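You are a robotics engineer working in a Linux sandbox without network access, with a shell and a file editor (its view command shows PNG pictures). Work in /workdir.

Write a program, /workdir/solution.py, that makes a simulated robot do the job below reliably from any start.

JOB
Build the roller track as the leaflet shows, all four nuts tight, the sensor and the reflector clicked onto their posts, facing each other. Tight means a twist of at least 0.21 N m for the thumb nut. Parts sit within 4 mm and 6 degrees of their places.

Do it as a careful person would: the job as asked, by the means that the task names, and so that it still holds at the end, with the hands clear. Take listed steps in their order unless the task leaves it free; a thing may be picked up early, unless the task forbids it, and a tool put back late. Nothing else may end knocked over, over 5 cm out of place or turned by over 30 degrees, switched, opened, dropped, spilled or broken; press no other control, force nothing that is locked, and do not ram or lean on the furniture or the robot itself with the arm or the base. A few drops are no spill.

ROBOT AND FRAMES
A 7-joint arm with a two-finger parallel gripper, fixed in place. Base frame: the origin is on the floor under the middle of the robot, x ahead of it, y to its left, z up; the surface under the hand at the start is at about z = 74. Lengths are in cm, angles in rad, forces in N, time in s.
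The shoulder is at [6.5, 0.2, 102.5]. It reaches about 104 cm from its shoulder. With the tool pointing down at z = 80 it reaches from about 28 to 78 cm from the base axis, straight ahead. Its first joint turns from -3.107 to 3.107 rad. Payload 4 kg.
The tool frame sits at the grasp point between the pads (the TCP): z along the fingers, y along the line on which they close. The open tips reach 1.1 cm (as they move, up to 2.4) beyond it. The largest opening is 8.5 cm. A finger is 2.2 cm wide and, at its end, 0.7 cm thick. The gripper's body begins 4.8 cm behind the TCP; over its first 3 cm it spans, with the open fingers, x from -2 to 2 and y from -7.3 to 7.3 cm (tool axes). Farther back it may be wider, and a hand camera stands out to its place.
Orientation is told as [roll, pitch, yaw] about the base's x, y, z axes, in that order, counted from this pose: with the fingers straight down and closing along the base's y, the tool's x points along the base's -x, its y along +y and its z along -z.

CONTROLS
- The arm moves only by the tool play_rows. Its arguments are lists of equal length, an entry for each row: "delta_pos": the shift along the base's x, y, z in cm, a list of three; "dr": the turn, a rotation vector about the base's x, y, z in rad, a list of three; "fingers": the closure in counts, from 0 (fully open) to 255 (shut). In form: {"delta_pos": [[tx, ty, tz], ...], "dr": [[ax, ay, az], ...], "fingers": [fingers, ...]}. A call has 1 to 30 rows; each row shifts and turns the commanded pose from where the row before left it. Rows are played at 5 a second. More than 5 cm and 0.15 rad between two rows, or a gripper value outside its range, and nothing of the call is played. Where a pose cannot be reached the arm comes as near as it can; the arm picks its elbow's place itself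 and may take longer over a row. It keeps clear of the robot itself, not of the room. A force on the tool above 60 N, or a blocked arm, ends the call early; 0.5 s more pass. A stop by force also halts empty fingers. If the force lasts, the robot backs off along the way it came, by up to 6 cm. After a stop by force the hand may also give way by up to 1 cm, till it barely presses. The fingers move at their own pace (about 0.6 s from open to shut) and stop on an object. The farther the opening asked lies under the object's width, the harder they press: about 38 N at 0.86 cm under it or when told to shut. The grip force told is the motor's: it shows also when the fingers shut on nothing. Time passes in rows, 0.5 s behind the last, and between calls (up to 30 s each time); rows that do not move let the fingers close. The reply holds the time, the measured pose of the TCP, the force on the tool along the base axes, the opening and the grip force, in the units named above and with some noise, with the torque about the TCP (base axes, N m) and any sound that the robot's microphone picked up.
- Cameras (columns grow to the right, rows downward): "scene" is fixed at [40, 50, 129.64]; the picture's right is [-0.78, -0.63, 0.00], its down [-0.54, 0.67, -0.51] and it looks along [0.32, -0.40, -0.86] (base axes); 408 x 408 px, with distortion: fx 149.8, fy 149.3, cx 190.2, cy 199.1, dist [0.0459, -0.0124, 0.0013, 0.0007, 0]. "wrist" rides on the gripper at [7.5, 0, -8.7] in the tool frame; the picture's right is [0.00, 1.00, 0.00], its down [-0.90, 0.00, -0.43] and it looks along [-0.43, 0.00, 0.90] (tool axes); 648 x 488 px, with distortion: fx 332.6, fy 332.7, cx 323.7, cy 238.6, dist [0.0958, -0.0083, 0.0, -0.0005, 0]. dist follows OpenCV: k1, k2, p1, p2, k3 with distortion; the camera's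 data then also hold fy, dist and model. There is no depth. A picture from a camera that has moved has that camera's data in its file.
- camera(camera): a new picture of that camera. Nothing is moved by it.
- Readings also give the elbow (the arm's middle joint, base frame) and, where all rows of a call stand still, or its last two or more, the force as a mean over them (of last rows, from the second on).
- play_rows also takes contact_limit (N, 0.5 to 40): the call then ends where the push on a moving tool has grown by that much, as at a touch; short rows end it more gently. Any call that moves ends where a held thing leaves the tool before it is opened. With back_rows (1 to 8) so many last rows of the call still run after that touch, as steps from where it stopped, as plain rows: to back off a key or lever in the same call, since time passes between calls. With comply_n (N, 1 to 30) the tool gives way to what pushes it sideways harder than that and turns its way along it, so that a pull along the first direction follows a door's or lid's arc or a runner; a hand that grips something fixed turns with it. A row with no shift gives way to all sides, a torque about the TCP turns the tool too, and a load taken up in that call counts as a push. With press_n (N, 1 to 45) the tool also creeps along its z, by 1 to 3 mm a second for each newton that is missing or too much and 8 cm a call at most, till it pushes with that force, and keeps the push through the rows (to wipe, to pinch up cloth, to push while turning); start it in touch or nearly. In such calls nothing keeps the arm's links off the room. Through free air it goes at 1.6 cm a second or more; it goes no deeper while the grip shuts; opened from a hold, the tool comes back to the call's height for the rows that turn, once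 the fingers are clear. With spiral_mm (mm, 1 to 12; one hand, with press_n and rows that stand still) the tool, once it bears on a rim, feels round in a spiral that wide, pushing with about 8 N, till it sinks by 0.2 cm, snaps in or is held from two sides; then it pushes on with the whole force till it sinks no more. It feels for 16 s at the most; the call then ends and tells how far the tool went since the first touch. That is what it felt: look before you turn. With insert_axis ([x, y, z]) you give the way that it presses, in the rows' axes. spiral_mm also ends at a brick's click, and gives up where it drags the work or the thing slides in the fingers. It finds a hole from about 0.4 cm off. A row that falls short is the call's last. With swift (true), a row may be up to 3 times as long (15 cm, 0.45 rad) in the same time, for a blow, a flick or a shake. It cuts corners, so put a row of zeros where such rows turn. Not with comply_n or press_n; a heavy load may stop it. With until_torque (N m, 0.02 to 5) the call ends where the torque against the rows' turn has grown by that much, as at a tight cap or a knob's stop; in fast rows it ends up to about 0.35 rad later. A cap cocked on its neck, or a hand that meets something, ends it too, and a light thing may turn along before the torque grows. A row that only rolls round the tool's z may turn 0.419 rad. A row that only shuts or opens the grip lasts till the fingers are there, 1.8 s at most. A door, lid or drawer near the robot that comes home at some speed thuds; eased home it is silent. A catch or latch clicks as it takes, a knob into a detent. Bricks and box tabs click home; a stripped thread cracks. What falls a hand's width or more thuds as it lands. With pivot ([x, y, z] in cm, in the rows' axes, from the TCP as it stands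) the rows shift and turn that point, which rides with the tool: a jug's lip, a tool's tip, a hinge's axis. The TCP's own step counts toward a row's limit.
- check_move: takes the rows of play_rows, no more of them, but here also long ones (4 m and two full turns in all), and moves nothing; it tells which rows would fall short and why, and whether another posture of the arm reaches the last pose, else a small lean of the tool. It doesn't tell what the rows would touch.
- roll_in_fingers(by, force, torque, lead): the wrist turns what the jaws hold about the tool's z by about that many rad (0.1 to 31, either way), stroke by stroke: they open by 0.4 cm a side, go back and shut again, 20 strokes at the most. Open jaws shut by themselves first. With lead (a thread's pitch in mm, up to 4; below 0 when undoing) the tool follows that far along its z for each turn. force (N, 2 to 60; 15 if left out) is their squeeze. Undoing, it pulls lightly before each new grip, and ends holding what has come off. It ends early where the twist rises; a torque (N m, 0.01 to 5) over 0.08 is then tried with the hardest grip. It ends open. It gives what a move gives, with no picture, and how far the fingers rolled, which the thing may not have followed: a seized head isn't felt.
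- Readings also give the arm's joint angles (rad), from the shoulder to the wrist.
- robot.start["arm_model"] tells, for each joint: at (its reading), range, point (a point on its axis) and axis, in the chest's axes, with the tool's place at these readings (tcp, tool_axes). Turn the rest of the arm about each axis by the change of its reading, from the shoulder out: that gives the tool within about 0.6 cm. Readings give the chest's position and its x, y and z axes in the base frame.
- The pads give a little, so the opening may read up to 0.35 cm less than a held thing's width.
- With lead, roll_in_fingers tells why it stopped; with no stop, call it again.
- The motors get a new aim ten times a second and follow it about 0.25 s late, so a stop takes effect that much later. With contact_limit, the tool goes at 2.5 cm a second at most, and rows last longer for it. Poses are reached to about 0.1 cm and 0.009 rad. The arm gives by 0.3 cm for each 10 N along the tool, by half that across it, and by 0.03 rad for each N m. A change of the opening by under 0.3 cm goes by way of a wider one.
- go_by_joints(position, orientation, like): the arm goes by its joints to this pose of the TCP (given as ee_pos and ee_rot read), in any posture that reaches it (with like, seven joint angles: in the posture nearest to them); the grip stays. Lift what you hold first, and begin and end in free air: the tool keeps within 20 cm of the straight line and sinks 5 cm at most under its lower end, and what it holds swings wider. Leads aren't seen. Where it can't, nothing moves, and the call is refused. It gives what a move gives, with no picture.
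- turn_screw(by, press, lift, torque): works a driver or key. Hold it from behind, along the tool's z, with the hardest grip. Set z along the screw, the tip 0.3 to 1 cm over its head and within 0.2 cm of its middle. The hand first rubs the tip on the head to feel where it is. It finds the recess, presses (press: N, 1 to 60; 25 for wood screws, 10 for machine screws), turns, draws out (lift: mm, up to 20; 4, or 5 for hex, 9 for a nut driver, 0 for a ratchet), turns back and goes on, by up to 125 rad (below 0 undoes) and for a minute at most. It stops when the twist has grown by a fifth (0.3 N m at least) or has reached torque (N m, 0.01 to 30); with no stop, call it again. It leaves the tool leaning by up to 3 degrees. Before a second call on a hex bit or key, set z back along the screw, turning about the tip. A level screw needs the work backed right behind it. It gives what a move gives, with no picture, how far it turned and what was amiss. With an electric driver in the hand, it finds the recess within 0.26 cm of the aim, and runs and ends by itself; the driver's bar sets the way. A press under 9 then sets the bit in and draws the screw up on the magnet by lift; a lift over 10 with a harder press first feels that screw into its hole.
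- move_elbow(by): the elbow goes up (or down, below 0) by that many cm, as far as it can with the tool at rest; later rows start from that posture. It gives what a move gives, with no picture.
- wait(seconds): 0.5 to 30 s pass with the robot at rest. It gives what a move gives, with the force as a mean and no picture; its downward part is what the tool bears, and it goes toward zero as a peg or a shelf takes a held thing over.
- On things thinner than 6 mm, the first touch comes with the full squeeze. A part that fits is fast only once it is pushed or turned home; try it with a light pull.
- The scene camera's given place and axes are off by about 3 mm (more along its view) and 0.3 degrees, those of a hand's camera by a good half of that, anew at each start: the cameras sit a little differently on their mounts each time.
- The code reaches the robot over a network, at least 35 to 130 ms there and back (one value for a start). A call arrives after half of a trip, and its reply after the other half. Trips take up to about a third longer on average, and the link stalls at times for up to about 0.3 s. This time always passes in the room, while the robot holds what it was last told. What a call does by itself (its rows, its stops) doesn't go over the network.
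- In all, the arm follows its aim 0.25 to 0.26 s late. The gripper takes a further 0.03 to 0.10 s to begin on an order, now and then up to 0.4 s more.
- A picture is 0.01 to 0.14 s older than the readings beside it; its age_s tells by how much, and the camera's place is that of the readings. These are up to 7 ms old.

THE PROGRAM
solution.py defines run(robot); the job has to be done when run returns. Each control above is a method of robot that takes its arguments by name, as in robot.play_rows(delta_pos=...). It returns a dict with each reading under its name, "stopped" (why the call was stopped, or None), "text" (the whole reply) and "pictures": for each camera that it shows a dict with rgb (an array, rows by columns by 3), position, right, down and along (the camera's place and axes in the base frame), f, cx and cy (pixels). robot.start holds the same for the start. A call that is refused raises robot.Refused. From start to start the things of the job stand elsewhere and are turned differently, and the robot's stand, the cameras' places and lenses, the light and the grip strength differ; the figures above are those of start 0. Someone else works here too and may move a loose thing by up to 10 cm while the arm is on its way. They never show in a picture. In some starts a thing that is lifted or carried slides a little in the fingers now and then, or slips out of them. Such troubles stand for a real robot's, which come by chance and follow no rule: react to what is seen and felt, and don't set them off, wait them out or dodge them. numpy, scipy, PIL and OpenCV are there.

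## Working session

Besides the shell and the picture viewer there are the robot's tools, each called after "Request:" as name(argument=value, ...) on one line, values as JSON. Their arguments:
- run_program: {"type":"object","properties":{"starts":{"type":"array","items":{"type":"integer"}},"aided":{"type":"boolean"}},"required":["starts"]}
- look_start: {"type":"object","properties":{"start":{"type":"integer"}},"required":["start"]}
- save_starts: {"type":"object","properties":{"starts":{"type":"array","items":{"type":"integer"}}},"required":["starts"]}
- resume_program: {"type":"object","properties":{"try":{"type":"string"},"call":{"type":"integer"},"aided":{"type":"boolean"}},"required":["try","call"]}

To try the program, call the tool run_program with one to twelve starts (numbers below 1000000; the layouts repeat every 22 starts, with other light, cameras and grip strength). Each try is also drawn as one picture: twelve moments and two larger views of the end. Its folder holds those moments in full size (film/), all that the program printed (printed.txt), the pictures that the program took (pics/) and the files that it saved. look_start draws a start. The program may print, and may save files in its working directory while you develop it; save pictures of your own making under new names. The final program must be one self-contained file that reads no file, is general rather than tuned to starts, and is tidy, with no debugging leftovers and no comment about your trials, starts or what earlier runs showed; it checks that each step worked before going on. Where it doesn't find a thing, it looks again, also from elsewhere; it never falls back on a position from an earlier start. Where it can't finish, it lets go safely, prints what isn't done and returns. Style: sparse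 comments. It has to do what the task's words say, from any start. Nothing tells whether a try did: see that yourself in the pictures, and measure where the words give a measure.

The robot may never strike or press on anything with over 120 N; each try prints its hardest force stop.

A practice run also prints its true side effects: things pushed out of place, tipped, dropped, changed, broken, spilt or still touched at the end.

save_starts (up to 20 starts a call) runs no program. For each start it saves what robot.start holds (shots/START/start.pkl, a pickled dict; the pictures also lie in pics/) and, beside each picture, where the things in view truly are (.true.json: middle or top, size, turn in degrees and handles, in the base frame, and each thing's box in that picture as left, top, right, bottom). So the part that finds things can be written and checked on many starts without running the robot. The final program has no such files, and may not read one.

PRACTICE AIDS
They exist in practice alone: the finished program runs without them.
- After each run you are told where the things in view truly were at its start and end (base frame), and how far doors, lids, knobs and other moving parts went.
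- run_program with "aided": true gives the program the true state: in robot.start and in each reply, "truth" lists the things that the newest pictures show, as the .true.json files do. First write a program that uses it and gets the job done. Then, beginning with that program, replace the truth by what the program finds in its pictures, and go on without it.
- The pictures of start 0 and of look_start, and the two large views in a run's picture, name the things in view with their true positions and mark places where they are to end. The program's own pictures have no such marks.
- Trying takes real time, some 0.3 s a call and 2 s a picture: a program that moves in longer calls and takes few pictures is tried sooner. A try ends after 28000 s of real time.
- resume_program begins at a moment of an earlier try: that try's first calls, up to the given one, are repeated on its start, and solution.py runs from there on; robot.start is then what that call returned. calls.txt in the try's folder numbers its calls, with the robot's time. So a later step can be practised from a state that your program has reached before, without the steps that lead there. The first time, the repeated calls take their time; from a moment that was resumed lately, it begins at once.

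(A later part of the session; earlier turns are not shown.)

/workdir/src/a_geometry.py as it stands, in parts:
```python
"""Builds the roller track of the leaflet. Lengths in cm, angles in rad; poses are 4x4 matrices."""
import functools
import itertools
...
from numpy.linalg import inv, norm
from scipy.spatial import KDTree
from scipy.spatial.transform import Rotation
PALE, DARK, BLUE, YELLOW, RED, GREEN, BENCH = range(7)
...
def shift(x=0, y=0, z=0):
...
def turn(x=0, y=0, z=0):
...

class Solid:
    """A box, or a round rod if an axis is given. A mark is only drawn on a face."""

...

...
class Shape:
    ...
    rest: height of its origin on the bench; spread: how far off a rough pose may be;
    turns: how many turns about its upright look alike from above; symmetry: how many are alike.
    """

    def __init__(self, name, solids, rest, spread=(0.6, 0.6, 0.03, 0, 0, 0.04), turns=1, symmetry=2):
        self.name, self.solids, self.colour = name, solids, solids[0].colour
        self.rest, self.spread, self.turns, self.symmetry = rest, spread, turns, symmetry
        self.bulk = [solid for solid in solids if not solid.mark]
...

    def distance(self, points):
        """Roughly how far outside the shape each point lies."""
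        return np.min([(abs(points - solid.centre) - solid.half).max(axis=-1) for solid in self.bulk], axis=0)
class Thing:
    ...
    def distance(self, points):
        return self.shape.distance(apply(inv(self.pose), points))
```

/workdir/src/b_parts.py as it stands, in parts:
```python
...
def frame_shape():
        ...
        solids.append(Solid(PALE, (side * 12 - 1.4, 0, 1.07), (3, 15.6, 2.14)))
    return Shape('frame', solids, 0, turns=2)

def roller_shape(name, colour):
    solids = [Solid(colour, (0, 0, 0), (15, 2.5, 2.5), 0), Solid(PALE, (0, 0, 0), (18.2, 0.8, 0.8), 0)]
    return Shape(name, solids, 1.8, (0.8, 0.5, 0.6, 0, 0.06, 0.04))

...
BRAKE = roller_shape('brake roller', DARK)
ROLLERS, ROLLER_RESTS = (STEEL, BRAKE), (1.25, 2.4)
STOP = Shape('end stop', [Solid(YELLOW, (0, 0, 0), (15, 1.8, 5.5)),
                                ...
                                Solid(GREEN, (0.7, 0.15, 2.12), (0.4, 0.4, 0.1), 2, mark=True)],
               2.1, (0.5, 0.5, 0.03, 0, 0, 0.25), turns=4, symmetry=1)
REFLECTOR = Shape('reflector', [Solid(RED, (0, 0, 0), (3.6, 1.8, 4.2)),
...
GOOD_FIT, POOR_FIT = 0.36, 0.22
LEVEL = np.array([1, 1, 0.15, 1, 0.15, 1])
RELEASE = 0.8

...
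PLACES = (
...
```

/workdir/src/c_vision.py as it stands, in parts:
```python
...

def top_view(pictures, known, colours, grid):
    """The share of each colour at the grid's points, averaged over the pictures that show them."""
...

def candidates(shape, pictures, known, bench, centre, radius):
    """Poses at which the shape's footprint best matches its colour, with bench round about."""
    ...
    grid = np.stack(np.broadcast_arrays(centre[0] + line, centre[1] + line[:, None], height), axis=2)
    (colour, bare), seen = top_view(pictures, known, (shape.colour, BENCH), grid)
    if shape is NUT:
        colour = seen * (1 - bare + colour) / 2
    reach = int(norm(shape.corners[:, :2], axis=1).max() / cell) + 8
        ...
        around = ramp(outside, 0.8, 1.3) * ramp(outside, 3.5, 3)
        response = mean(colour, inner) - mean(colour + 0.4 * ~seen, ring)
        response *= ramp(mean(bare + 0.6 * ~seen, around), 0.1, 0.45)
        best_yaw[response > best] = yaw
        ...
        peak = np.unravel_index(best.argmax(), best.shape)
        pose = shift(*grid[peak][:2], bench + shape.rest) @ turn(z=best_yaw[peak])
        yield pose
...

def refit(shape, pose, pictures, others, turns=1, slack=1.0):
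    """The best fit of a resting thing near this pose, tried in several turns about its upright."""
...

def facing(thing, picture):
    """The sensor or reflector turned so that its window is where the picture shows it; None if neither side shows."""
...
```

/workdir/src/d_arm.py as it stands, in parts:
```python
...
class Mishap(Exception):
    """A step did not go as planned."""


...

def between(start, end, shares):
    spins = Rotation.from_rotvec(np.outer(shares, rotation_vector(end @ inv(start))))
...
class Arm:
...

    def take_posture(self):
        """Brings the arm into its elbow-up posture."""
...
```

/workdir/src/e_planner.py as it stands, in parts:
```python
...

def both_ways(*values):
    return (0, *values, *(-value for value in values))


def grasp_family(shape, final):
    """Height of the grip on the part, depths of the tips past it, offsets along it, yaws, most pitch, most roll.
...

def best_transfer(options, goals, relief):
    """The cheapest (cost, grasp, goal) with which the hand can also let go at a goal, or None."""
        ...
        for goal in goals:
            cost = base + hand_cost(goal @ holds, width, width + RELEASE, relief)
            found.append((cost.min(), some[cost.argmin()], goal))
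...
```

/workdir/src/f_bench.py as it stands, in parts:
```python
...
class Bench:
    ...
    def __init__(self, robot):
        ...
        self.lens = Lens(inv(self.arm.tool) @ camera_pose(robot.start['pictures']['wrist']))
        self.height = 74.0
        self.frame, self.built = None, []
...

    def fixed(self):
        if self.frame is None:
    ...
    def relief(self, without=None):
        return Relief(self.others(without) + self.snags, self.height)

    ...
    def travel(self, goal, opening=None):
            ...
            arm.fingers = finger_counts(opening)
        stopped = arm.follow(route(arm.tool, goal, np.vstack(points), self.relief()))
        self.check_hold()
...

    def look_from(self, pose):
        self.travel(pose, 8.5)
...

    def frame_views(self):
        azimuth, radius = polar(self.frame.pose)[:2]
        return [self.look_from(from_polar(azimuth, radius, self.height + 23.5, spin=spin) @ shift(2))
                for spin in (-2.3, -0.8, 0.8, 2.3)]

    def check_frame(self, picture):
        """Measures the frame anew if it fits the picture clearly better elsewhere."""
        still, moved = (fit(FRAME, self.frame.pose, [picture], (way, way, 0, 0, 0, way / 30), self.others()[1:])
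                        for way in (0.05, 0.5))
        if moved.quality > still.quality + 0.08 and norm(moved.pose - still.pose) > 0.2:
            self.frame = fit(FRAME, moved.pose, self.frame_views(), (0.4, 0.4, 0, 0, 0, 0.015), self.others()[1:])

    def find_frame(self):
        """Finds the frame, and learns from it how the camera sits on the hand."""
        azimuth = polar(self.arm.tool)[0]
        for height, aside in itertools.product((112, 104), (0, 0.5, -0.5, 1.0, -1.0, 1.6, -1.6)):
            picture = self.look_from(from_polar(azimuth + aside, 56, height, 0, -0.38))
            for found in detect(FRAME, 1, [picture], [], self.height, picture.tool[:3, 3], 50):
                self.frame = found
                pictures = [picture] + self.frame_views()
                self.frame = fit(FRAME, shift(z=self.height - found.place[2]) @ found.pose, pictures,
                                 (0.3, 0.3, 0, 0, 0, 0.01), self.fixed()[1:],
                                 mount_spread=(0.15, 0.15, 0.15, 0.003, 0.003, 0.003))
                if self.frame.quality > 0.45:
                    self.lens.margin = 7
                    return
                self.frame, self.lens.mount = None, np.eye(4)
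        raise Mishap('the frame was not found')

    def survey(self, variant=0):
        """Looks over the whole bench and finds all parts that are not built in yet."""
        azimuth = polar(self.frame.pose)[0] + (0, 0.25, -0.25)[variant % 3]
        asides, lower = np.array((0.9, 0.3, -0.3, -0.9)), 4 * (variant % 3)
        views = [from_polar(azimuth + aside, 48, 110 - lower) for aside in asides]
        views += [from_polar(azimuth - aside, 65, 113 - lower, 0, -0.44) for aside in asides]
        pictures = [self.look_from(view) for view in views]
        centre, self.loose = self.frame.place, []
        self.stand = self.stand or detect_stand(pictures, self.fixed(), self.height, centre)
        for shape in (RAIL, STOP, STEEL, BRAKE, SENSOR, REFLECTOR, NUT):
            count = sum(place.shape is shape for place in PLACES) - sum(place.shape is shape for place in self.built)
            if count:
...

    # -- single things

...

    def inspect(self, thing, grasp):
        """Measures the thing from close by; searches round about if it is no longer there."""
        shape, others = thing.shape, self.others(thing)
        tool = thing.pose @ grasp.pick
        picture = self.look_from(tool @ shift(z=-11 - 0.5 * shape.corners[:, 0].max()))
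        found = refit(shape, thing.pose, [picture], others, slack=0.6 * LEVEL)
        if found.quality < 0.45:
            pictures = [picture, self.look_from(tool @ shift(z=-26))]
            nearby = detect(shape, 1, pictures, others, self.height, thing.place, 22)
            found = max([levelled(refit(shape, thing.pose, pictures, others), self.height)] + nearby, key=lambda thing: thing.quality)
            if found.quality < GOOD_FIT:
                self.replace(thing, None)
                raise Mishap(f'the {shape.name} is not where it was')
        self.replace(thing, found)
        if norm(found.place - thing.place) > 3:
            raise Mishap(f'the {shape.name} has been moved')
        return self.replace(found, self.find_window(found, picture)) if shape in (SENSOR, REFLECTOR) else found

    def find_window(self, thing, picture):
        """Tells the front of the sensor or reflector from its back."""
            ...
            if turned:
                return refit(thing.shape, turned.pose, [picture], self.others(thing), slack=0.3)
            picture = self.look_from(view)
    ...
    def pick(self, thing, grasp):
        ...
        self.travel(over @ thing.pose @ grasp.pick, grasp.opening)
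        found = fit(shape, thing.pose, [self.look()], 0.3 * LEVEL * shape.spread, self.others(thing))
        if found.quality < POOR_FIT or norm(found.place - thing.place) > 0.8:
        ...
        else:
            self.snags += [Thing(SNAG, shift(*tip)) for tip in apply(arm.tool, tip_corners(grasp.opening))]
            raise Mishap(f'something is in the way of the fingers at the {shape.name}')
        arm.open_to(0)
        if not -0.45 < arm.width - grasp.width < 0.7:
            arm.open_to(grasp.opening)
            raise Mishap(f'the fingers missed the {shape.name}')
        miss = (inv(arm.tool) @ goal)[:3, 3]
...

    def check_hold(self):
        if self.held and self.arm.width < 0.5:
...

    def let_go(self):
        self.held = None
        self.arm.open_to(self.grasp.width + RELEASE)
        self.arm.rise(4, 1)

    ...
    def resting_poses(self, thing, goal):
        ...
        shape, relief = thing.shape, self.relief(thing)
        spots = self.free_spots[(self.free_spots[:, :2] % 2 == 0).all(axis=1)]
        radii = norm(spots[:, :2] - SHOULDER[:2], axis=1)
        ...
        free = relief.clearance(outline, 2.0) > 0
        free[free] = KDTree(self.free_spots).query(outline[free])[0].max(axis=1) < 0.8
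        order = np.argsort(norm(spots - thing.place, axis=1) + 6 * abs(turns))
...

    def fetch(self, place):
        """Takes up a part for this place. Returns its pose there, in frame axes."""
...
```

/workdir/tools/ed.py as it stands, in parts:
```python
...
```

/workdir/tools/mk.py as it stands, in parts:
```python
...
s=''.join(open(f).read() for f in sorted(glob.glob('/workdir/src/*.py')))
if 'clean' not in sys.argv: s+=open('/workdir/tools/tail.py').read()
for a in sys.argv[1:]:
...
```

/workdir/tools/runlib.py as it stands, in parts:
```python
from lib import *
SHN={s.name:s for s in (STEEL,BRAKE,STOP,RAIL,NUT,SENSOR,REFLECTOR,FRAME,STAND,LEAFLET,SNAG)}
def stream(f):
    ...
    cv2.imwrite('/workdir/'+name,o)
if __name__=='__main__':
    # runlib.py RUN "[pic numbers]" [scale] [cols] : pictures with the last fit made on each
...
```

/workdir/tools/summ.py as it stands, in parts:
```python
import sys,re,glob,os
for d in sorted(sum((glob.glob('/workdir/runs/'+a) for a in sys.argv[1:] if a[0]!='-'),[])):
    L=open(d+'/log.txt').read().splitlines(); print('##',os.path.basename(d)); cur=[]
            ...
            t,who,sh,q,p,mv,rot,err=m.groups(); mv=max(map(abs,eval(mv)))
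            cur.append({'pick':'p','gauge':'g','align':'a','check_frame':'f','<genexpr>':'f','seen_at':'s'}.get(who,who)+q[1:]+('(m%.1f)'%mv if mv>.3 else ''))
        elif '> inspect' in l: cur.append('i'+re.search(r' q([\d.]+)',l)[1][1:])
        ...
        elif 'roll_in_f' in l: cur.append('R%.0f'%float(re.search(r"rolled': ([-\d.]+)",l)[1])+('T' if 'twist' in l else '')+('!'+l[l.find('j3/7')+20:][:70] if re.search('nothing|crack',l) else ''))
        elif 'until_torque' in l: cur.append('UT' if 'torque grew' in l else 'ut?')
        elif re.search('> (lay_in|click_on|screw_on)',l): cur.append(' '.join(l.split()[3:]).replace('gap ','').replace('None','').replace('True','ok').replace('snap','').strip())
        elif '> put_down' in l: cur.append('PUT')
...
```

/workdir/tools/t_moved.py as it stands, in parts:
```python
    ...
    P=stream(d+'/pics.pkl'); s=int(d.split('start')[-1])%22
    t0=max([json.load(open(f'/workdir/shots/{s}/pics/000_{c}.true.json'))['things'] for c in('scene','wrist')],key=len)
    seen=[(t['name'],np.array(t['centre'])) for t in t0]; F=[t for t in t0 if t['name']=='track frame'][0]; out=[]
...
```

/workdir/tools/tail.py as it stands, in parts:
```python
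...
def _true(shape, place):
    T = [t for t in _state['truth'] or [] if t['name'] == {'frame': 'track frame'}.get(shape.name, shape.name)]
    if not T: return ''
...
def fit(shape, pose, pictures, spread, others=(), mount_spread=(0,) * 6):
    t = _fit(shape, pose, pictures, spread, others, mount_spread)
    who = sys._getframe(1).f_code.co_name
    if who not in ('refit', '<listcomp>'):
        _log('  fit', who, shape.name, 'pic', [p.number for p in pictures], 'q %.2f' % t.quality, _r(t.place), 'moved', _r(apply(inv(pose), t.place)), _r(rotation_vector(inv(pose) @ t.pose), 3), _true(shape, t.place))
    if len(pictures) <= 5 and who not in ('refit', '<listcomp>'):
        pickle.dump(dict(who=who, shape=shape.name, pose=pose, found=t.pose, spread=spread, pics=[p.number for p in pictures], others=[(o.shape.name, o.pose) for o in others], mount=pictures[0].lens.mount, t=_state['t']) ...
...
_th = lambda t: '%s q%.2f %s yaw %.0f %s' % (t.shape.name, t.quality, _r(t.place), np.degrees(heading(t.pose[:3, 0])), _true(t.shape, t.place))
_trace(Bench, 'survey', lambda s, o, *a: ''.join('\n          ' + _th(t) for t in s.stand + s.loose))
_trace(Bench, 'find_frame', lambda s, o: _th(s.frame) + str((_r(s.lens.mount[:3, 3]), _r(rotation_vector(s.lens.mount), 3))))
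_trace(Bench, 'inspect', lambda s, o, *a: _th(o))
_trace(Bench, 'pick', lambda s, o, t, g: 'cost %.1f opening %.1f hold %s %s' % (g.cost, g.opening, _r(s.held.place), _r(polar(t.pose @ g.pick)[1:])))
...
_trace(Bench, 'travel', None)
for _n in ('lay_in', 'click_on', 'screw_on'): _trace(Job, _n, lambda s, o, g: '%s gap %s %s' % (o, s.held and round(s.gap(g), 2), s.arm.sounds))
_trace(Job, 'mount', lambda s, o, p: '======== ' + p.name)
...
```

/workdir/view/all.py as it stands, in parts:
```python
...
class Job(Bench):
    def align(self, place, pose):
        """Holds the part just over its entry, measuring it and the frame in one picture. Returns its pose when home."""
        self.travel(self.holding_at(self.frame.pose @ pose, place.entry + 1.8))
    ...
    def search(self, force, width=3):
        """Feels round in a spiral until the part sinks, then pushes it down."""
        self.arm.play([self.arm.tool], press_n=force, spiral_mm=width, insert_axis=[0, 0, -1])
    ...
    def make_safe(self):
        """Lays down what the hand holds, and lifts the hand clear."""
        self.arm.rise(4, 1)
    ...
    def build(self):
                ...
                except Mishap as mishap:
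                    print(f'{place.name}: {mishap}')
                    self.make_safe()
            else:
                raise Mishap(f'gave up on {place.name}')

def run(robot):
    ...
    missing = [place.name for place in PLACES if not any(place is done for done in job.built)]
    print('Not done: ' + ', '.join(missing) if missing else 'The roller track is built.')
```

```bash
cd /workdir && cp -r src view/src_015 && cd tools && python - <<'E'
from ed import *
# ---- geometry
sub('src/a_geometry.py','from scipy.spatial import KDTree','from scipy.spatial import ConvexHull, KDTree')
sub('src/a_geometry.py','''    turns: how many turns about its upright look alike from above; symmetry: how many are alike.
''','''    guesses: poses near a rough one that are easily mistaken for it; symmetry: how many turns leave it the same.
''')
sub('src/a_geometry.py','0, 0, 0.04), turns=1, symmetry=2):','0, 0, 0.04), guesses=(shift(),), symmetry=2):')
sub('src/a_geometry.py','self.rest, self.spread, self.turns, self.symmetry = rest, spread, turns, symmetry','self.rest, self.spread, self.guesses, self.symmetry = rest, spread, guesses, symmetry')
sub('src/a_geometry.py','''class Solid:''','''def both_ways(*values):
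    return (0, *values, *(-value for value in values))


class Solid:''')
sub('src/a_geometry.py','''    def distance(self, points):
        """Roughly how far''','''    def leeway(self, pose):
        """The spread at this pose: a thing that leans has no known height."""
        return self.spread + (abs(pose[2, 0]) > 0.03) * np.array([0, 0, 0.2, 0, 0.03, 0])

    def distance(self, points):
        """Roughly how far''')
sub('src/e_planner.py','''def both_ways(*values):
    return (0, *values, *(-value for value in values))


''','')
# ---- parts
sub('src/b_parts.py',"return Shape('frame', solids, 0, turns=2)","return Shape('frame', solids, 0, guesses=[turn(z=yaw) @ shift(x) for yaw in (0, pi) for x in both_ways(2.5, 5, 7.5)])")
sub('src/b_parts.py',"    return Shape(name, solids, 1.8, (0.8, 0.5, 0.6, 0, 0.06, 0.04))",
"""    guesses = [shift(z=-0.55)] + [shift(z=0.6) @ turn(y=lean) for lean in both_ways(0.12)]  # on the bench or the rack
    return Shape(name, solids, 1.8, (0.8, 0.5, 0.03, 0, 0, 0.04), guesses)""")
sub('src/b_parts.py',"ROLLERS, ROLLER_RESTS = (STEEL, BRAKE), (1.25, 2.4)","ROLLERS = (STEEL, BRAKE)\nQUARTER_TURNS = [turn(z=k * pi / 2) for k in range(4)]")
sub('src/b_parts.py',"turns=4, symmetry=1","QUARTER_TURNS, symmetry=1",0)
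sub('src/b_parts.py',"SNAG = ","RACK = Shape('roller rack', [Solid(YELLOW, (x, 0, 1.3), (1.4, 31.6, 2.6)) for x in (-5, 5)], 0)\nRACK_SEATS = 5.5 * (np.arange(6) - 2.5)\nSNAG = ")
sub('src/b_parts.py',"LEVEL = np.array([1, 1, 0.15, 1, 0.15, 1])\n","TIGHT = 0.21\n")
# ---- vision
sub('src/c_vision.py','''def top_view(''','''class Tabletop:
    """The bench top: its height and, once seen, its outline and its bare spots."""

    def __init__(self, height):
        self.height, self.sides, self.bare = height, np.array([[0.0, 0.0, -999.0]]), None

    def grid(self, centre, radius, cell, over=0.0):
        steps = np.arange(-radius, radius + cell, cell)
        return np.stack(np.broadcast_arrays(centre[0] + steps, centre[1] + steps[:, None], self.height + over), axis=2)

    def depth(self, points):
        """How far inside the outline the points lie."""
        return -(points[..., :2] @ self.sides[:, :2].T + self.sides[:, 2]).max(axis=-1)

    def trace(self, pictures, known):
        grid = self.grid((0, 0), 130, 1)
        (bare,), _ = top_view(pictures, known, (BENCH,), grid)
        _, patches, sizes, _ = cv2.connectedComponentsWithStats(cv2.morphologyEx(np.uint8(bare > 0.6), cv2.MORPH_OPEN, np.ones((3, 3))))
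        self.sides = ConvexHull(grid[patches == 1 + sizes[1:, cv2.CC_STAT_AREA].argmax(), :2]).equations

    def note_bare(self, pictures, known):
        """Keeps the points, 1 cm apart, at which there is only bench under the known things."""
        grid = self.grid((0, 0), 90, 1)
        (bare,), seen = top_view(pictures, known, (BENCH,), grid)
        self.bare = grid[(self.depth(grid) > 2) & (cv2.blur(np.float32(bare + ~seen), (5, 5)) > 0.75)]


def top_view(''')
cut('src/c_vision.py','def candidates(','    if shape is NUT:\n        colour','''def candidates(shape, pictures, known, table, centre, radius):
    """Poses at which the shape's footprint best matches its colour, with bench round about."""
    cell = 0.5
    grid = table.grid(centre, radius, cell, shape.rest + shape.solids[0].centre[2])
    shares, seen = top_view(pictures, known, (shape.colour, BENCH), grid)
    seen &= table.depth(grid) > 0.5
    colour, bare = shares * seen
''')
sub('src/c_vision.py','pose = shift(*grid[peak][:2], bench + shape.rest)','pose = shift(*grid[peak][:2], table.height + shape.rest)')
cut('src/c_vision.py','def refit(','def facing(','''def refit(shape, poses, pictures, others, slack=1.0):
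    """The best fit of a resting thing near one of these poses."""
    best = max((fit(shape, pose, pictures, slack * shape.leeway(pose), others) for pose in poses), key=quality)
    if best.quality > 0.2:
        best = max(best, fit(shape, best.pose, pictures, slack * shape.leeway(best.pose), others), key=quality)
    return best


def detect(shape, count, pictures, known, table, centre, radius):
    found = []
    for pose in itertools.islice(candidates(shape, pictures, known, table, centre, radius), count + 4):
        thing = refit(shape, pose @ shape.guesses, pictures, known)
        apart = all(other.distance(thing.place) > 0.5 for other in found + list(known))
        if thing.quality > GOOD_FIT and apart and table.depth(thing.place) > 0:
            found.append(thing)
    return sorted(found, key=quality, reverse=True)[:count]


def detect_stand(pictures, known, table, centre):
    """The stand on which the leaflet leans, in a list that is empty if it isn't seen."""
    for foot in itertools.islice(candidates(STAND, pictures, known, table, centre, 65), 6):
        if foot[:2, 1] @ (foot[:2, 3] - centre[:2]) < 0:
            foot = foot @ turn(z=pi)
        leaflet = refit(LEAFLET, [foot @ shift(y=-9.5) @ turn(x=LEAFLET_LEAN)], pictures, known)
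        if leaflet.quality > 0.6:
            return [Thing(STAND, leaflet.pose @ turn(x=-LEAFLET_LEAN) @ shift(y=9.5))]
    return []


def detect_rack(pictures, known, table):
    """The rack, found from the rollers that lie level on it, in a list that is empty if there are none."""
    racked = [thing for thing in known if thing.shape in ROLLERS and thing.place[2] > table.height + 2]
    level = [thing for thing in racked if abs(thing.pose[2, 0]) < 0.03]
    if not level:
        return []
    middle = min(level, key=lambda thing: sum(abs(apply(inv(thing.pose), other.place)[0]) for other in level))
    base = shift(*middle.place[:2], table.height) @ turn(z=heading(middle.pose[:, 0]))
    combs = np.array([[(x, y, 1.2) for y in np.arange(-15.5, 16, 0.5)] for x in (-5, 5)])

    def doubt(pose):
        (bare,), _ = top_view(pictures, known, (BENCH,), apply(pose, combs))
        return bare.mean() + sum(abs(apply(inv(pose), thing.place)[1]) > 15 for thing in racked)

    return [Thing(RACK, min((base @ shift(y=seat) for seat in RACK_SEATS), key=doubt))]


''')
sub('src/a_geometry.py','''        return self.shape.distance(apply(inv(self.pose), points))
''','''        return self.shape.distance(apply(inv(self.pose), points))


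def quality(thing):
    return thing.quality
''')
# ---- arm
sub('src/d_arm.py','''    def take_posture(self):''','''    def wind_to(self, angle):
        """Turns the tool about its axis until the last joint reads about this angle."""
        way = self.reply['joint angles'][6] - angle
        self.play([self.tool @ turn(z=part) for part in np.linspace(0, way, int(abs(way) / 0.14) + 2)[1:]])

    def has_reached(self, goal):
        return norm((self.tool - goal)[:3, 3]) < 1.5 and norm(rotation_vector(goal @ inv(self.tool))) < 0.1

    def take_posture(self):''')
sub('src/d_arm.py','''def between(start''','''def view_over(point, aside):
    """A tool pose from which the camera sees the bench round the point."""
    azimuth, radius = polar(shift(*point))[:2]
    return from_polar(azimuth + aside / radius, radius, point[2] + 22, 0, -0.44 * ramp(radius, 35, 55))


def between(start''')
# ---- planner
sub('src/e_planner.py','''def best_transfer(''','''def seatings(shape, goal):
    """The poses in which a part can be mounted; a rail has the play to go on a little tilted."""
    tilts = both_ways(0.035, 0.065) if shape is RAIL else [0]
    return [pose @ turn(x=tilt) for tilt in tilts for pose in alike(shape, goal)]


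def best_transfer(''')
sub('src/e_planner.py','cost = base + hand_cost(goal @ holds, width, width + RELEASE, relief)','cost = base + hand_cost(goal @ holds, width, width + RELEASE, relief) + 200 * abs(goal[2, 1])')
E
cat > /tmp/e2.py <<'E'
from ed import *
f='src/f_bench.py'
cut(f,"        self.height = 74.0","    def fixed(",'''        self.table = Tabletop(74.0)
        self.frame, self.built = None, []
        self.stand, self.rack, self.loose, self.snags = [], [], [], []
        self.held = self.grasp = self.home = None

''')
sub(f,"Relief(self.others(without) + self.snags, self.height)","Relief(self.others(without) + self.rack + self.snags, self.table.height)")
cut(f,"        stopped = arm.follow(route","    def look_from",'''        for _ in range(2):
            way = route(arm.tool, goal, np.vstack(points), self.relief())
            stopped = arm.follow(way)
            self.check_hold()
            if stopped:
                raise Mishap(f'the arm was stopped on its way: {stopped}')
            if arm.has_reached(way[-1]):
                return arm.mind_elbow()
            arm.rise(15)
            arm.take_posture()
        raise Mishap('the arm falls short of its goal')

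''')
cut(f,"    def frame_views(","    # -- single things",'''    def frame_views(self):
        azimuth, radius = polar(self.frame.pose)[:2]
        return [self.look_from(from_polar(azimuth, radius, self.table.height + 23.5, spin=spin) @ shift(2))
                for spin in (-2.3, -0.8, 0.8, 2.3)]

    def fit_frame(self, pictures, way, **options):
        return fit(FRAME, self.frame.pose, pictures, (way, way, 0, 0, 0, way / 30), self.others()[1:], **options)

    def find_frame(self):
        """Finds the frame; the first time, also learns from it how the camera sits on the hand."""
        former = self.frame
        for height, azimuths in ((112, (0.5, 0, -0.5)), (112, (-0.9, -1.5)), (112, (0.9, 1.5)),
                                 (104, (1.2, 0.7, 0.25)), (104, (-0.25, -0.7, -1.2))):
            pictures = [self.look_from(from_polar(azimuth, 56, height, 0, -0.38)) for azimuth in azimuths]
            centre = from_polar(np.mean(azimuths), 56, height)[:3, 3]
            for found in detect(FRAME, 1, pictures, [], self.table, centre, 60):
                self.frame = Thing(FRAME, shift(z=self.table.height - found.place[2]) @ found.pose)
                error = (former is None) * np.array([0.15, 0.15, 0.15, 0.003, 0.003, 0.003])
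                self.frame = self.fit_frame(pictures + self.frame_views(), 0.3, mount_spread=error)
                if self.frame.quality > 0.45:
                    self.lens.margin = 7
                    return
                self.frame = former
                if former is None:
                    self.lens.mount = np.eye(4)
        raise Mishap('the frame was not found')

    def measure_frame(self):
        """Measures the frame anew, and searches for it if it has gone. Returns the pictures."""
        pictures = self.frame_views()
        found = self.fit_frame(pictures, 0.5)
        if found.quality > POOR_FIT:
            self.frame = found
        else:
            self.find_frame()
        return pictures

    def check_frame(self, picture):
        still, moved = self.fit_frame([picture], 0.05), self.fit_frame([picture], 0.5)
        if moved.quality > still.quality + 0.08 and norm(moved.pose - still.pose) > 0.2:
            self.measure_frame()

    def survey(self, variant=0):
        """Looks over the whole bench and finds all parts that are not built in yet."""
        azimuth = polar(self.frame.pose)[0] + (0, 0.25, -0.25)[variant % 3]
        asides, lower = np.array((0.9, 0.3, -0.3, -0.9)), 4 * (variant % 3)
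        views = [from_polar(azimuth + aside, 48, 110 - lower) for aside in asides]
        views += [from_polar(azimuth - aside, 65, 113 - lower, 0, -0.44) for aside in asides]
        self.take_stock([self.look_from(view) for view in views])

    def take_stock(self, pictures):
        table, centre, self.loose = self.table, self.frame.place, []
        self.stand = self.stand or detect_stand(pictures, self.fixed(), table, centre)
        table.trace(pictures, self.fixed())
        for shape in (RAIL, STOP, STEEL, BRAKE, SENSOR, REFLECTOR, NUT):
            count = sum(place.shape is shape and place not in self.built for place in PLACES)
            if count:
                self.loose += detect(shape, count, pictures, self.others(), table, centre, 70)
        self.rack = self.rack or detect_rack(pictures, self.others(), table)
        table.note_bare(pictures, self.others())

''')
cut(f,"    def inspect(","    def find_window",'''    def inspect(self, thing, grasp):
        """Measures the thing from close by. If it has moved, notes where to and returns None."""
        shape, others = thing.shape, self.others(thing)
        picture = self.look_from(thing.pose @ grasp.pick @ shift(z=-11 - 0.5 * shape.corners[:, 0].max()))
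        found = refit(shape, [thing.pose], [picture], others, slack=0.6)
        if found.quality < 0.45:
            pictures = [self.look_from(view_over(thing.place, aside)) for aside in (7, -7)]
            nearby = detect(shape, 1, pictures, others, self.table, thing.place, 22)
            found = max([refit(shape, [thing.pose], pictures, others)] + nearby, key=quality)
        if found.quality < GOOD_FIT or norm(found.place - thing.place) > 3:
            self.replace(thing, found if found.quality >= GOOD_FIT else None)
            return None
        if shape in (SENSOR, REFLECTOR):
            thing = self.replace(thing, found)
            found = self.find_window(found, picture)
        return self.replace(thing, found)

''')
sub(f,"refit(thing.shape, turned.pose, [picture]","refit(thing.shape, [turned.pose], [picture]")
sub(f,"0.3 * LEVEL * shape.spread","0.3 * shape.leeway(thing.pose)")
sub(f,'''            self.snags += [Thing(SNAG, shift(*tip)) for tip in apply(arm.tool, tip_corners(grasp.opening))]
''','''            self.note_snag(grasp.opening)
''')
sub(f,'''            arm.open_to(grasp.opening)
            raise''','''            if arm.width > grasp.width:
                self.note_snag(arm.width, 0.5)
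            arm.open_to(grasp.opening)
            raise''')
sub(f,'''    def check_hold(self):''','''    def note_snag(self, opening, over=0.0):
        self.snags += [Thing(SNAG, shift(*tip + over * Z)) for tip in apply(self.arm.tool, tip_corners(opening))]

    def check_hold(self):''')
sub(f,"spots = self.free_spots[(self.free_spots[:, :2] % 2 == 0).all(axis=1)]","bare = self.table.bare\n        spots = bare[(bare[:, :2] % 2 == 0).all(axis=1) & (norm(bare - self.frame.place, axis=1) < 58)]")
sub(f,"KDTree(self.free_spots)","KDTree(bare)")
cut(f,"    def fetch(",None,'''    def choose(self, shape, goals):
        """The handiest loose thing of this shape, with a grasp that fits it."""
        choices = []
        for thing in self.loose:
            if thing.shape is shape:
                cost, grasp, _ = self.plan(thing, goals) or (None, None, None)
                if grasp is None:
                    grasp = (grasps(thing, False, self.relief(thing)) + [Grasp(20, DOWN, DOWN, 0, 0)])[0]
                    cost = 20 + grasp.cost
                choices.append((cost, thing, grasp))
        if not choices:
            raise Mishap(f'no {shape.name} is in sight')
        return min(choices, key=lambda choice: choice[0])[1:]

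    def fetch(self, place):
        """Takes up a part for this place. Returns its pose there, in frame axes."""
        goals = seatings(place.shape, self.frame.pose @ place.pose)
        for _ in range(4):
            thing = self.inspect(*self.choose(place.shape, goals))
            plan = thing and self.plan(thing, goals)
            if plan:
                self.pick(thing, plan[1])
                return inv(self.frame.pose) @ plan[2]
            if thing:
                self.restage(thing, goals)
        raise Mishap(f'no {place.shape.name} could be gripped for mounting')

''')
E
python /tmp/e2.py 2>&1 || (cp /tmp/e2.py . && python e2.py; rm e2.py); cd ..; grep -n "self.height\|LEVEL\|levelled" src/*.py
```

```text
Traceback (most recent call last):
  File "/tmp/e2.py", line 1, in <module>
    from ed import *
ModuleNotFoundError: No module named 'ed'
src/c_vision.py:195:        self.height, self.sides, self.bare = height, np.array([[0.0, 0.0, -999.0]]), None
src/c_vision.py:199:        return np.stack(np.broadcast_arrays(centre[0] + steps, centre[1] + steps[:, None], self.height + over), axis=2)
```

```bash
cd /workdir && cat > src/g_job.py <<'E'

# ---------------------------------------------------------------- the job

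class Job(Bench):
    def align(self, place, pose):
        """Holds the part just over its entry, measuring it and the frame in one picture. Returns its pose when home."""
        self.travel(self.holding_at(self.frame.pose @ pose, place.entry + 1.8))
        picture = self.gauge()
        others = self.others()[1:] + [Thing(place.shape, picture.tool @ self.held.pose)]
        frame = fit(FRAME, self.frame.pose, [picture], (0.1, 0.1, 0, 0, 0, 0.003), others)
        home = (frame if frame.quality > POOR_FIT else self.frame).pose @ pose
        self.hover(place, home)
        return home

    def hover(self, place, home):
        ends = np.outer((-0.7, 0.7), X) * place.shape.corners[:, 0].max()
        self.arm.settle(self.holding_at(home, place.entry + 0.35), apply(self.held.pose, ends))
        self.check_hold()

    def gap(self, home):
        return apply(self.arm.tool, self.held.place)[2] - home[2, 3]

    def lower(self, home, gap, force=4):
        touched = self.arm.feel(self.holding_at(home, gap), force)
        self.check_hold()
        return touched

    def search(self, force):
        """Feels round in a spiral until the part sinks, then pushes it down."""
        self.arm.play([self.arm.tool], press_n=force, spiral_mm=3, insert_axis=[0, 0, -1])
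        self.check_hold()

    def lay_in(self, place, home):
        """Lowers the part into its seat. Where it catches, tries a little along its length, then in a spiral."""
        touched = self.lower(home, -0.7)
        for along in () if place.shape is RAIL else (0.25, -0.25, 0):
            if self.gap(home) > place.entry - 0.55:
                self.hover(place, home @ shift(along))
                touched = self.lower(home @ shift(along), -0.7)
        for _ in range(2):
            if self.gap(home) > 0.3:
                self.search(9)
        return touched and self.gap(home) < 0.3

    def click_on(self, place, home):
        self.arm.sounds = ''
        self.lower(home, 0.3)
        self.search(20)
        return 'snap' in self.arm.sounds.split('pop')[-1]

    def start_nut(self, place, home):
        self.lower(home, 0.4, 3)
        self.search(6)
        return 0.25 < self.gap(home) < 1.1

    def screw_down(self, place, home):
        arm, grip, gap, rolled = self.arm, self.held.place * Z, self.gap(home), 0
        self.release()
        for _ in range(8):
            arm.wind_to(1.2)
            nut = home[:3, 3] + max(gap - rolled / (2 * pi) * PITCH / 10, 0) * Z
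            arm.settle(shift(*nut - apply(arm.tool, grip)) @ arm.tool, tolerance=0.1)
            reply = arm.note(self.robot.roll_in_fingers(by=15, force=15, torque=1.4 * TIGHT, lead=PITCH))
            rolled += reply.get('fingers rolled', 0)
            if 'nothing' in (reply['stopped'] or ''):
                raise Mishap('the nut has come off its stud')
            if 'twist' in (reply['stopped'] or '') and rolled > 25 and self.bears_twist():
                return arm.wind_to(0)
        raise Impasse(f'{place.name} does not get tight')

    def bears_twist(self):
        """Turns the nut on with the hardest grip; tells whether it bears clearly more than the twist asked for."""
        arm = self.arm
        arm.open_to(0)
        for _ in range(25):
            tight = arm.reply['moment'][2] > 1.4 * TIGHT
            if tight:
                break
            arm.play([arm.tool @ turn(z=0.005)])
        self.release()
        return tight

    def seen_at(self, place, pictures):
        home = self.frame.pose @ place.pose
        others = [other for other in self.others() if norm(other.place - home[:3, 3]) > 0.1]
        return fit(place.shape, home, pictures, (0.15, 0.1, 0.1, 0, 0.01, 0.01), others).quality > POOR_FIT

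    def mount(self, place):
        seat = {NUT: self.start_nut, SENSOR: self.click_on, REFLECTOR: self.click_on}.get(place.shape, self.lay_in)
        pose = self.fetch(place)
        for _ in range(4):
            home = self.align(place, pose)
            if seat(place, home):
                break
        else:
            raise Mishap('it does not go into its place')
        if place.shape is NUT:
            self.screw_down(place, home)
        self.let_go()
        picture = self.look_from(self.arm.tool @ shift(z=-8))
        self.check_frame(picture)
        if not (self.seen_at(place, [picture]) or self.seen_at(place, self.measure_frame())):
            raise Mishap('it is not seen in its place')
        self.built.append(place)

    def make_safe(self):
        """Lays down what the hand holds, and lifts the hand clear."""
        self.arm.rise(4, 1)
        self.check_hold()
        if self.held:
            self.put_down(self.home.pose)

    def complete(self, place):
        for attempt in range(8):
            try:
                if attempt:
                    self.make_safe()
                if attempt % 3 == 2:
                    self.measure_frame()
                if not any(thing.shape is place.shape for thing in self.loose):
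                    self.survey()
                return self.mount(place)
            except (Mishap, self.robot.Refused) as mishap:
                print(f'{place.name}: {mishap}')
        raise Impasse(f'gave up on {place.name}')

    def review(self):
        """Looks the whole track over, and strikes off what is not in its place."""
        pictures = self.measure_frame()
        self.built = [place for place in self.built if self.seen_at(place, pictures)]

    def build(self):
        self.arm.take_posture()
        self.find_frame()
        for _ in range(2):
            for place in PLACES:
                if place not in self.built:
                    self.complete(place)
            self.review()
            if len(self.built) == len(PLACES):
                return


def run(robot):
    job = Job(robot)
    try:
        job.build()
    except (Impasse, Mishap, robot.Refused) as trouble:
        print(trouble)
    for _ in range(3):
        with contextlib.suppress(Mishap, robot.Refused):
            job.make_safe()
            break
    missing = [place.name for place in PLACES if place not in job.built]
    print('Not done: ' + ', '.join(missing) if missing else 'The roller track is built.')
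E
cd tools && python - <<'E'
from ed import *
sub('src/a_geometry.py','import functools','import contextlib\nimport functools')
sub('src/b_parts.py','TIGHT = 0.21\n','TIGHT, PITCH = 0.21, 1.0  # N m, mm\n')
sub('src/d_arm.py','''    """A step did not go as planned."""
''','''    """A step did not go as planned, and may be tried again."""


class Impasse(Exception):
    """The job cannot be finished."""
''')
f='src/f_bench.py'
sub(f,'''    def let_go(self):
        self.held = None
        self.arm.open_to(self.grasp.width + RELEASE)
        self.arm.rise(4, 1)''','''    def release(self):
        self.held = None
        self.arm.open_to(self.grasp.width + RELEASE)

    def let_go(self):
        self.release()
        self.arm.rise(4, 1)''')
sub(f,"    def survey(self, variant=0):","    def survey(self):")
sub(f,'''        azimuth = polar(self.frame.pose)[0] + (0, 0.25, -0.25)[variant % 3]
        asides, lower = np.array((0.9, 0.3, -0.3, -0.9)), 4 * (variant % 3)
''','''        aside, lower = next(self.survey_variants)
        azimuth, asides = polar(self.frame.pose)[0] + aside, np.array((0.9, 0.3, -0.3, -0.9))
''')
sub(f,"        self.held = self.grasp = self.home = None\n","        self.held = self.grasp = self.home = None\n        self.survey_variants = itertools.cycle(((0, 0), (0.25, 4), (-0.25, 8)))\n")
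sub('tools/tail.py',"for _n in ('lay_in', 'click_on', 'screw_on'): _trace(Job, _n, lambda s, o, g: '%s gap %s %s' % (o, s.held and round(s.gap(g), 2), s.arm.sounds))",
"""for _n in ('lay_in', 'click_on', 'start_nut'): _trace(Job, _n, lambda s, o, p, g: '%s gap %s %s' % (o, s.held and round(s.gap(g), 2), s.arm.sounds))
def _nut(s):
    if not _state['truth']: return ''
    T = [t for t in s.robot._r.camera(camera='wrist')['truth'] if t['name'] == 'thumb nut']
    return [(t['yaw'], t['centre'][2]) for t in T if norm(np.array(t['centre']) - s.arm.tool[:3, 3]) < 4]
_bt = Job.bears_twist
def _bt2(s):
    a = _nut(s); o = _bt(s); _log('> bears_twist', o, a, _nut(s)); return o
Job.bears_twist = _bt2""")
sub('tools/tail.py',"s.stand + s.loose","s.stand + s.rack + s.loose")
sub('tools/tail.py',"{'frame': 'track frame'}","{'frame': 'track frame', 'roller rack': 'roller rest'}")
sub('tools/tail.py',"_trace(Bench, 'inspect', lambda s, o, *a: _th(o))","_trace(Bench, 'inspect', lambda s, o, *a: _th(o) if o else 'q0.00 MOVED')")
sub('tools/tail.py',"    who = sys._getframe(1).f_code.co_name\n","    who = sys._getframe(1).f_code.co_name\n    if who == 'fit_frame': who = sys._getframe(2).f_code.co_name\n")
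sub('tools/tail.py',"('refit', '<listcomp>')","('refit', '<genexpr>')",0)
sub('tools/tail.py',"len(pictures) <= 5","len(pictures) <= 7")
sub('tools/summ.py',"screw_on","start_nut")
sub('tools/summ.py',"        elif 'until_torque' in l: cur.append('UT' if 'torque grew' in l else 'ut?')\n","        elif '> bears_twist' in l: cur.append('TIGHT' if 'True' in l else 'ut?')\n        elif 'TOUCH' in l and cur and re.match(r'a\\.|t$',cur[-1]): cur.append('t')\n")
sub('tools/summ.py',"'seen_at':'s'}","'seen_at':'s','measure_frame':'F'}")
sub('tools/summ.py',"r'!|PUT|False|ut\\?|Error'","r'!|PUT|False|ut\\?|Error|t t|i\\.00|F\\.'")
sub('tools/runlib.py',"LEAFLET,SNAG)","LEAFLET,SNAG,RACK)")
E
cat > t_survey.py <<'E'
# re-runs the first survey of recorded runs; prints qualities of true (by shape) and false finds
from runlib import *
from multiprocessing import Pool
def first_survey(R):
    k=[f for f in R.F if f['who'] in('find_frame','<listcomp>')][-1]['pics'][-1]+1
    P=R.pics(list(range(k,k+8))); s=int(R.dir.split('start')[-1])%22
    T=max([json.load(open(f'/workdir/shots/{s}/pics/000_{c}.true.json'))['things'] for c in('scene','wrist')],key=len)
    return P,[tthing(t) for t in T if t['name'] in SH_],R.pic(k+8).known[:2]
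def one(name):
    R=Run(name)
    if not any(f['who']=='find_frame' for f in R.F): return name
    P,T,known=first_survey(R); known=[t for t in known if t.shape in(FRAME,STAND)]; out=''; t0=time.time()
    tab=Tabletop(74.); tab.trace(P,known)
    for sh,c in((RAIL,2),(STOP,1),(STEEL,5),(BRAKE,1),(SENSOR,1),(REFLECTOR,1),(NUT,4)):
        if len(sys.argv)>2 and sh.name.split()[-1][:3] not in sys.argv[2]:
            known+=[t for t in T if t.shape is sh]; continue
        f=detect(sh,c+2,P,known,tab,known[0].place,70); tr=[];fa=[]
        for t in f:
            u=min((u for u in T if u.shape is sh),key=lambda u:norm(u.place-t.place)); d=norm(u.place-t.place)
            if d<1.5: tr.append('%.0f%s'%(100*t.quality,'(%.1f)'%d if d>.3 else '')); known.append(t)
            else: fa.append('%.0f@%.0f,%.0f'%(100*t.quality,*t.place[:2]))
        out+=' %s %s%s%s'%(sh.name.split()[0 if sh in ROLLERS else -1][:3].upper(),' '.join(tr),' MISS' if len(tr)<c else '',' |'+' '.join(fa) if fa else '')
    rack=detect_rack(P,known,tab); rt=[t['centre'] for p in P for t in p.truth or [] if t['name']=='roller rest']
    out+=' rack %s %s'%(rack and rack[0].place[:2].round(1),rt and rt[0][:2])
    out+=' mindepth %.1f'%min(tab.depth(t.place) for t in T)
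    return '%s %.0fs%s'%(name.replace('_start','_'),time.time()-t0,out)
if __name__=='__main__':
    names=[os.path.basename(d) for a in sys.argv[1].split(',') for d in sorted(glob.glob('/workdir/runs/'+a))]
    with Pool(2) as p:
        for r in p.imap(one,names): print(r,flush=True)
E
OMP_NUM_THREADS=1 timeout 570 python t_survey.py "014*,015*"
```

```text
014_1 43s RAI 76 66 STO 75 STE 61 56 55 54 MISS BRA 72 SEN 44 REF 87 NUT 63 61 59 53 rack [ 52.7 -13.3] [] mindepth 0.5
014_5 42s RAI 84 82 STO 80 STE 69 68 68 65 63 BRA 71 SEN 51 |39@94,-54 REF 92 |37@49,55 NUT 65 61 61 60 rack [ 65.1 -25.9] [65.1, -25.9] mindepth 6.3
015_start0
015_13 65s RAI 86 84 STO 86 STE 72 68 67 67 59 BRA 72 SEN 63 REF 79 NUT 70 69 67 63 rack [ 63.3 -33.3] [63.4, -33.3] mindepth 4.2
015_14 58s RAI 90 78 STO 81 STE 74 71 70 70 65 BRA 85 SEN 54 REF 81 NUT 72 69 65 59 rack [ 54.5 -26.4] [] mindepth 1.5
015_19 64s RAI 82 78 STO 84 STE 73 73 72 62 50(1.1) BRA 69 SEN 66 REF 75 NUT 64 63 62 58 rack [ 54.2 -34.9] [54.2, -35.0] mindepth 3.0
015_2 59s RAI 84 77 STO 87 STE 75 74 73 72 72 BRA 74 SEN 60 REF 92 NUT 74 69 66 62 rack [ 55.  -33.7] [] mindepth 3.0
015_21 38s RAI 84 81 STO 80 |38@94,-36 STE 81 77 70 67 65 BRA 65 SEN 52 REF 88 NUT 63 62 61 61 rack [ 64.4 -13.5] [] mindepth 2.6
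015_3 44s RAI 85 82 STO 80 STE 71 70 66 65 62 BRA 69 SEN 62 REF 88 NUT 68 68 67 66 rack [ 65.5 -25.9] [65.5, -26.0] mindepth 3.5
015_4 30s RAI 83 76 STO 90 STE 74 71 65 61 58 BRA 73 SEN 56 REF 85 NUT 69 68 66 66 rack [ 59.8 -32.5] [59.7, -32.5] mindepth 2.4
015_6 28s RAI 85 82 STO 88 STE 74 71 67 66 65 BRA 78 SEN 62 REF 89 NUT 71 66 62 53 rack [ 48.2 -44.7] [] mindepth 4.8
015_7 29s RAI 77 68 STO 73 STE 62 62 61 58 56 BRA 63 SEN 52 REF 79 NUT 66 60 57 50 rack [ 53.2 -21.1] [] mindepth 4.5
015_8 28s RAI 89 82 STO 81 |44@94,-36 STE 74 72 66 64 61 BRA 73 SEN 51 REF 83 NUT 70 69 68 67 rack [ 46.7 -12.4] [] mindepth 0.5
015_9 29s RAI 77 MISS STO 79 STE 63 63 61 60 55(1.1) BRA 71 SEN 55 REF 86 NUT 63 60 56 56 rack [ 50.3 -29.4] [50.4, -29.3] mindepth 0.8
```

```bash
cd /workdir/tools && cat > t_out.py <<'E'
from t_survey import *
ims=[]
for name in sys.argv[1].split(','):
    R=Run(name); P,T,K=first_survey(R); K=[t for t in K if t.shape in(FRAME,STAND)]; tab=Tabletop(74.); tab.trace(P,K)
    g=tab.grid((65,0),62,.25)[::-1,::-1].transpose(1,0,2); tot=0;n=0
    for p in P:
        px=p.project(g); ok=p.at(p.free,px)[...,None]; tot=tot+ok*p.rgb[tuple(p.indices(px))]; n=n+ok
    im=np.uint8(tot/np.maximum(n,1))[...,::-1].copy(); im[abs(tab.depth(g))<.15]=(0,255,0)
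    for t in T:
        if tab.depth(t.place)<2.5: print(name,t.shape.name,t.place,tab.depth(t.place))
    ims.append(label(im,name))
sheet(ims,3)
E
OMP_NUM_THREADS=1 python t_out.py 014_start1,015_start9,015_start19
```

```text
014_start1 steel roller [ 34.5 -11.1  75.2] 0.5
015_start9 brake roller [ 31.3 -22.   75.2] 2.3000000000000007
015_start9 guide rail [29.8 15.8 75.1] 0.8000000000000007
```

View /workdir/view/v.png

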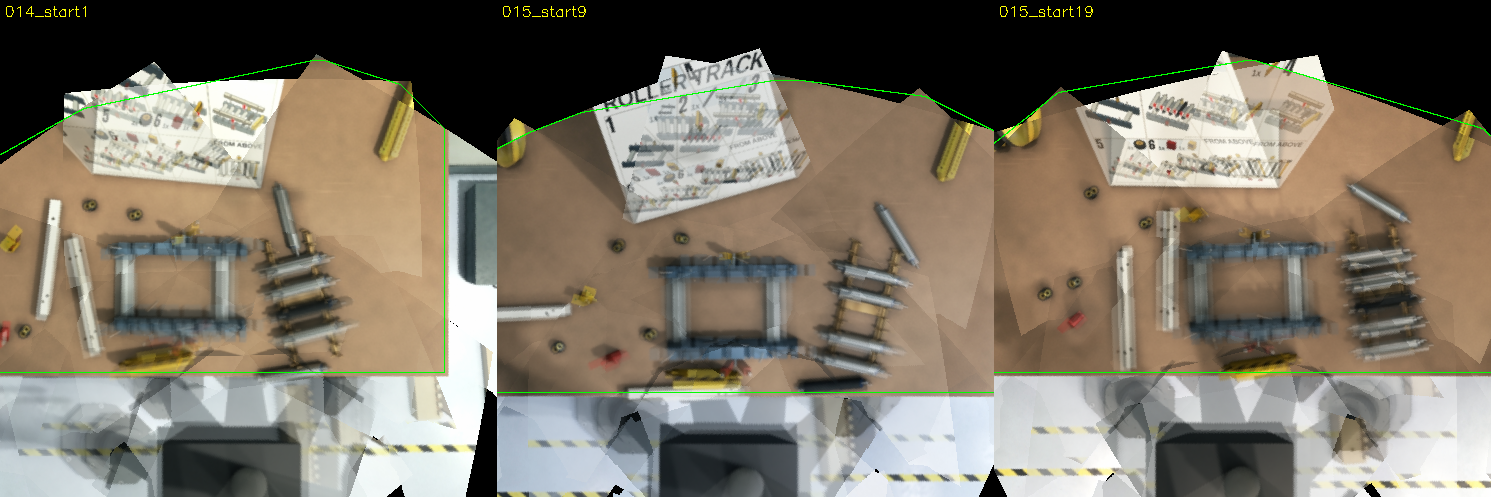

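```bash
cd /workdir/tools && python - <<'E'
from ed import *
f='src/c_vision.py'
cut(f,"    shares, seen = top_view(pictures, known, (shape.colour, BENCH), grid)","    if shape is NUT:\n        colour","""    (colour, bare), seen = top_view(pictures, known, (shape.colour, BENCH), grid)
    seen &= table.depth(grid) > -0.3
""")
sub(f,"mean(colour + 0.4 * ~seen, ring)","mean(np.where(seen, colour, 0.4), ring)")
sub(f,"mean(bare + 0.6 * ~seen, around)","mean(np.where(seen, bare, 0.6), around)")
sub(f,"table.depth(thing.place) > 0:","table.depth(thing.place) > -0.3:")
E
cat > t_dbg.py <<'E'
from t_survey import *
ims=[]
for name,xy in (('015_start19',(78,-33)),('015_start9',(68,-38))):
    R=Run(name); P,T,K=first_survey(R); K=[t for t in K if t.shape in(FRAME,STAND)]; tab=Tabletop(74.); tab.trace(P,K)
    t=min((t for t in T if t.shape is STEEL),key=lambda t:norm(t.place[:2]-xy)); print(t.place)
    c=min(itertools.islice(candidates(STEEL,P,K,tab,K[0].place,70),9),key=lambda c:norm(c[:3,3]-t.place))
    F=[refit(STEEL,[c@g],P,K) for g in STEEL.guesses]
    for f in F: print(f.place.round(2),round(f.quality,2),f.pose[2,0].round(2))
    for p in P:
        if len(p.edge_samples(STEEL,t.pose,K).pixels)>20: ims+=[draw(p,[x],3,crop=12) for x in (F[0],F[1])]
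sheet(ims,4)
E
OMP_NUM_THREADS=1 python t_dbg.py
```

```text
[ 76.1 -33.9  75.2]
[ 76.15 -33.71  75.26] 0.48 0.0
[ 76.04 -33.33  76.4 ] 0.45 0.0
[ 75.72 -33.78  76.58] 0.47 -0.11
[ 75.85 -33.7   76.21] 0.5 0.13
[ 68.3 -37.7  75.2]
[ 68.21 -37.94  75.24] 0.55 0.0
[ 67.84 -37.8   76.4 ] 0.51 0.0
[ 67.89 -37.78  76.44] 0.49 -0.08
[ 68.22 -37.53  76.27] 0.55 0.1
```

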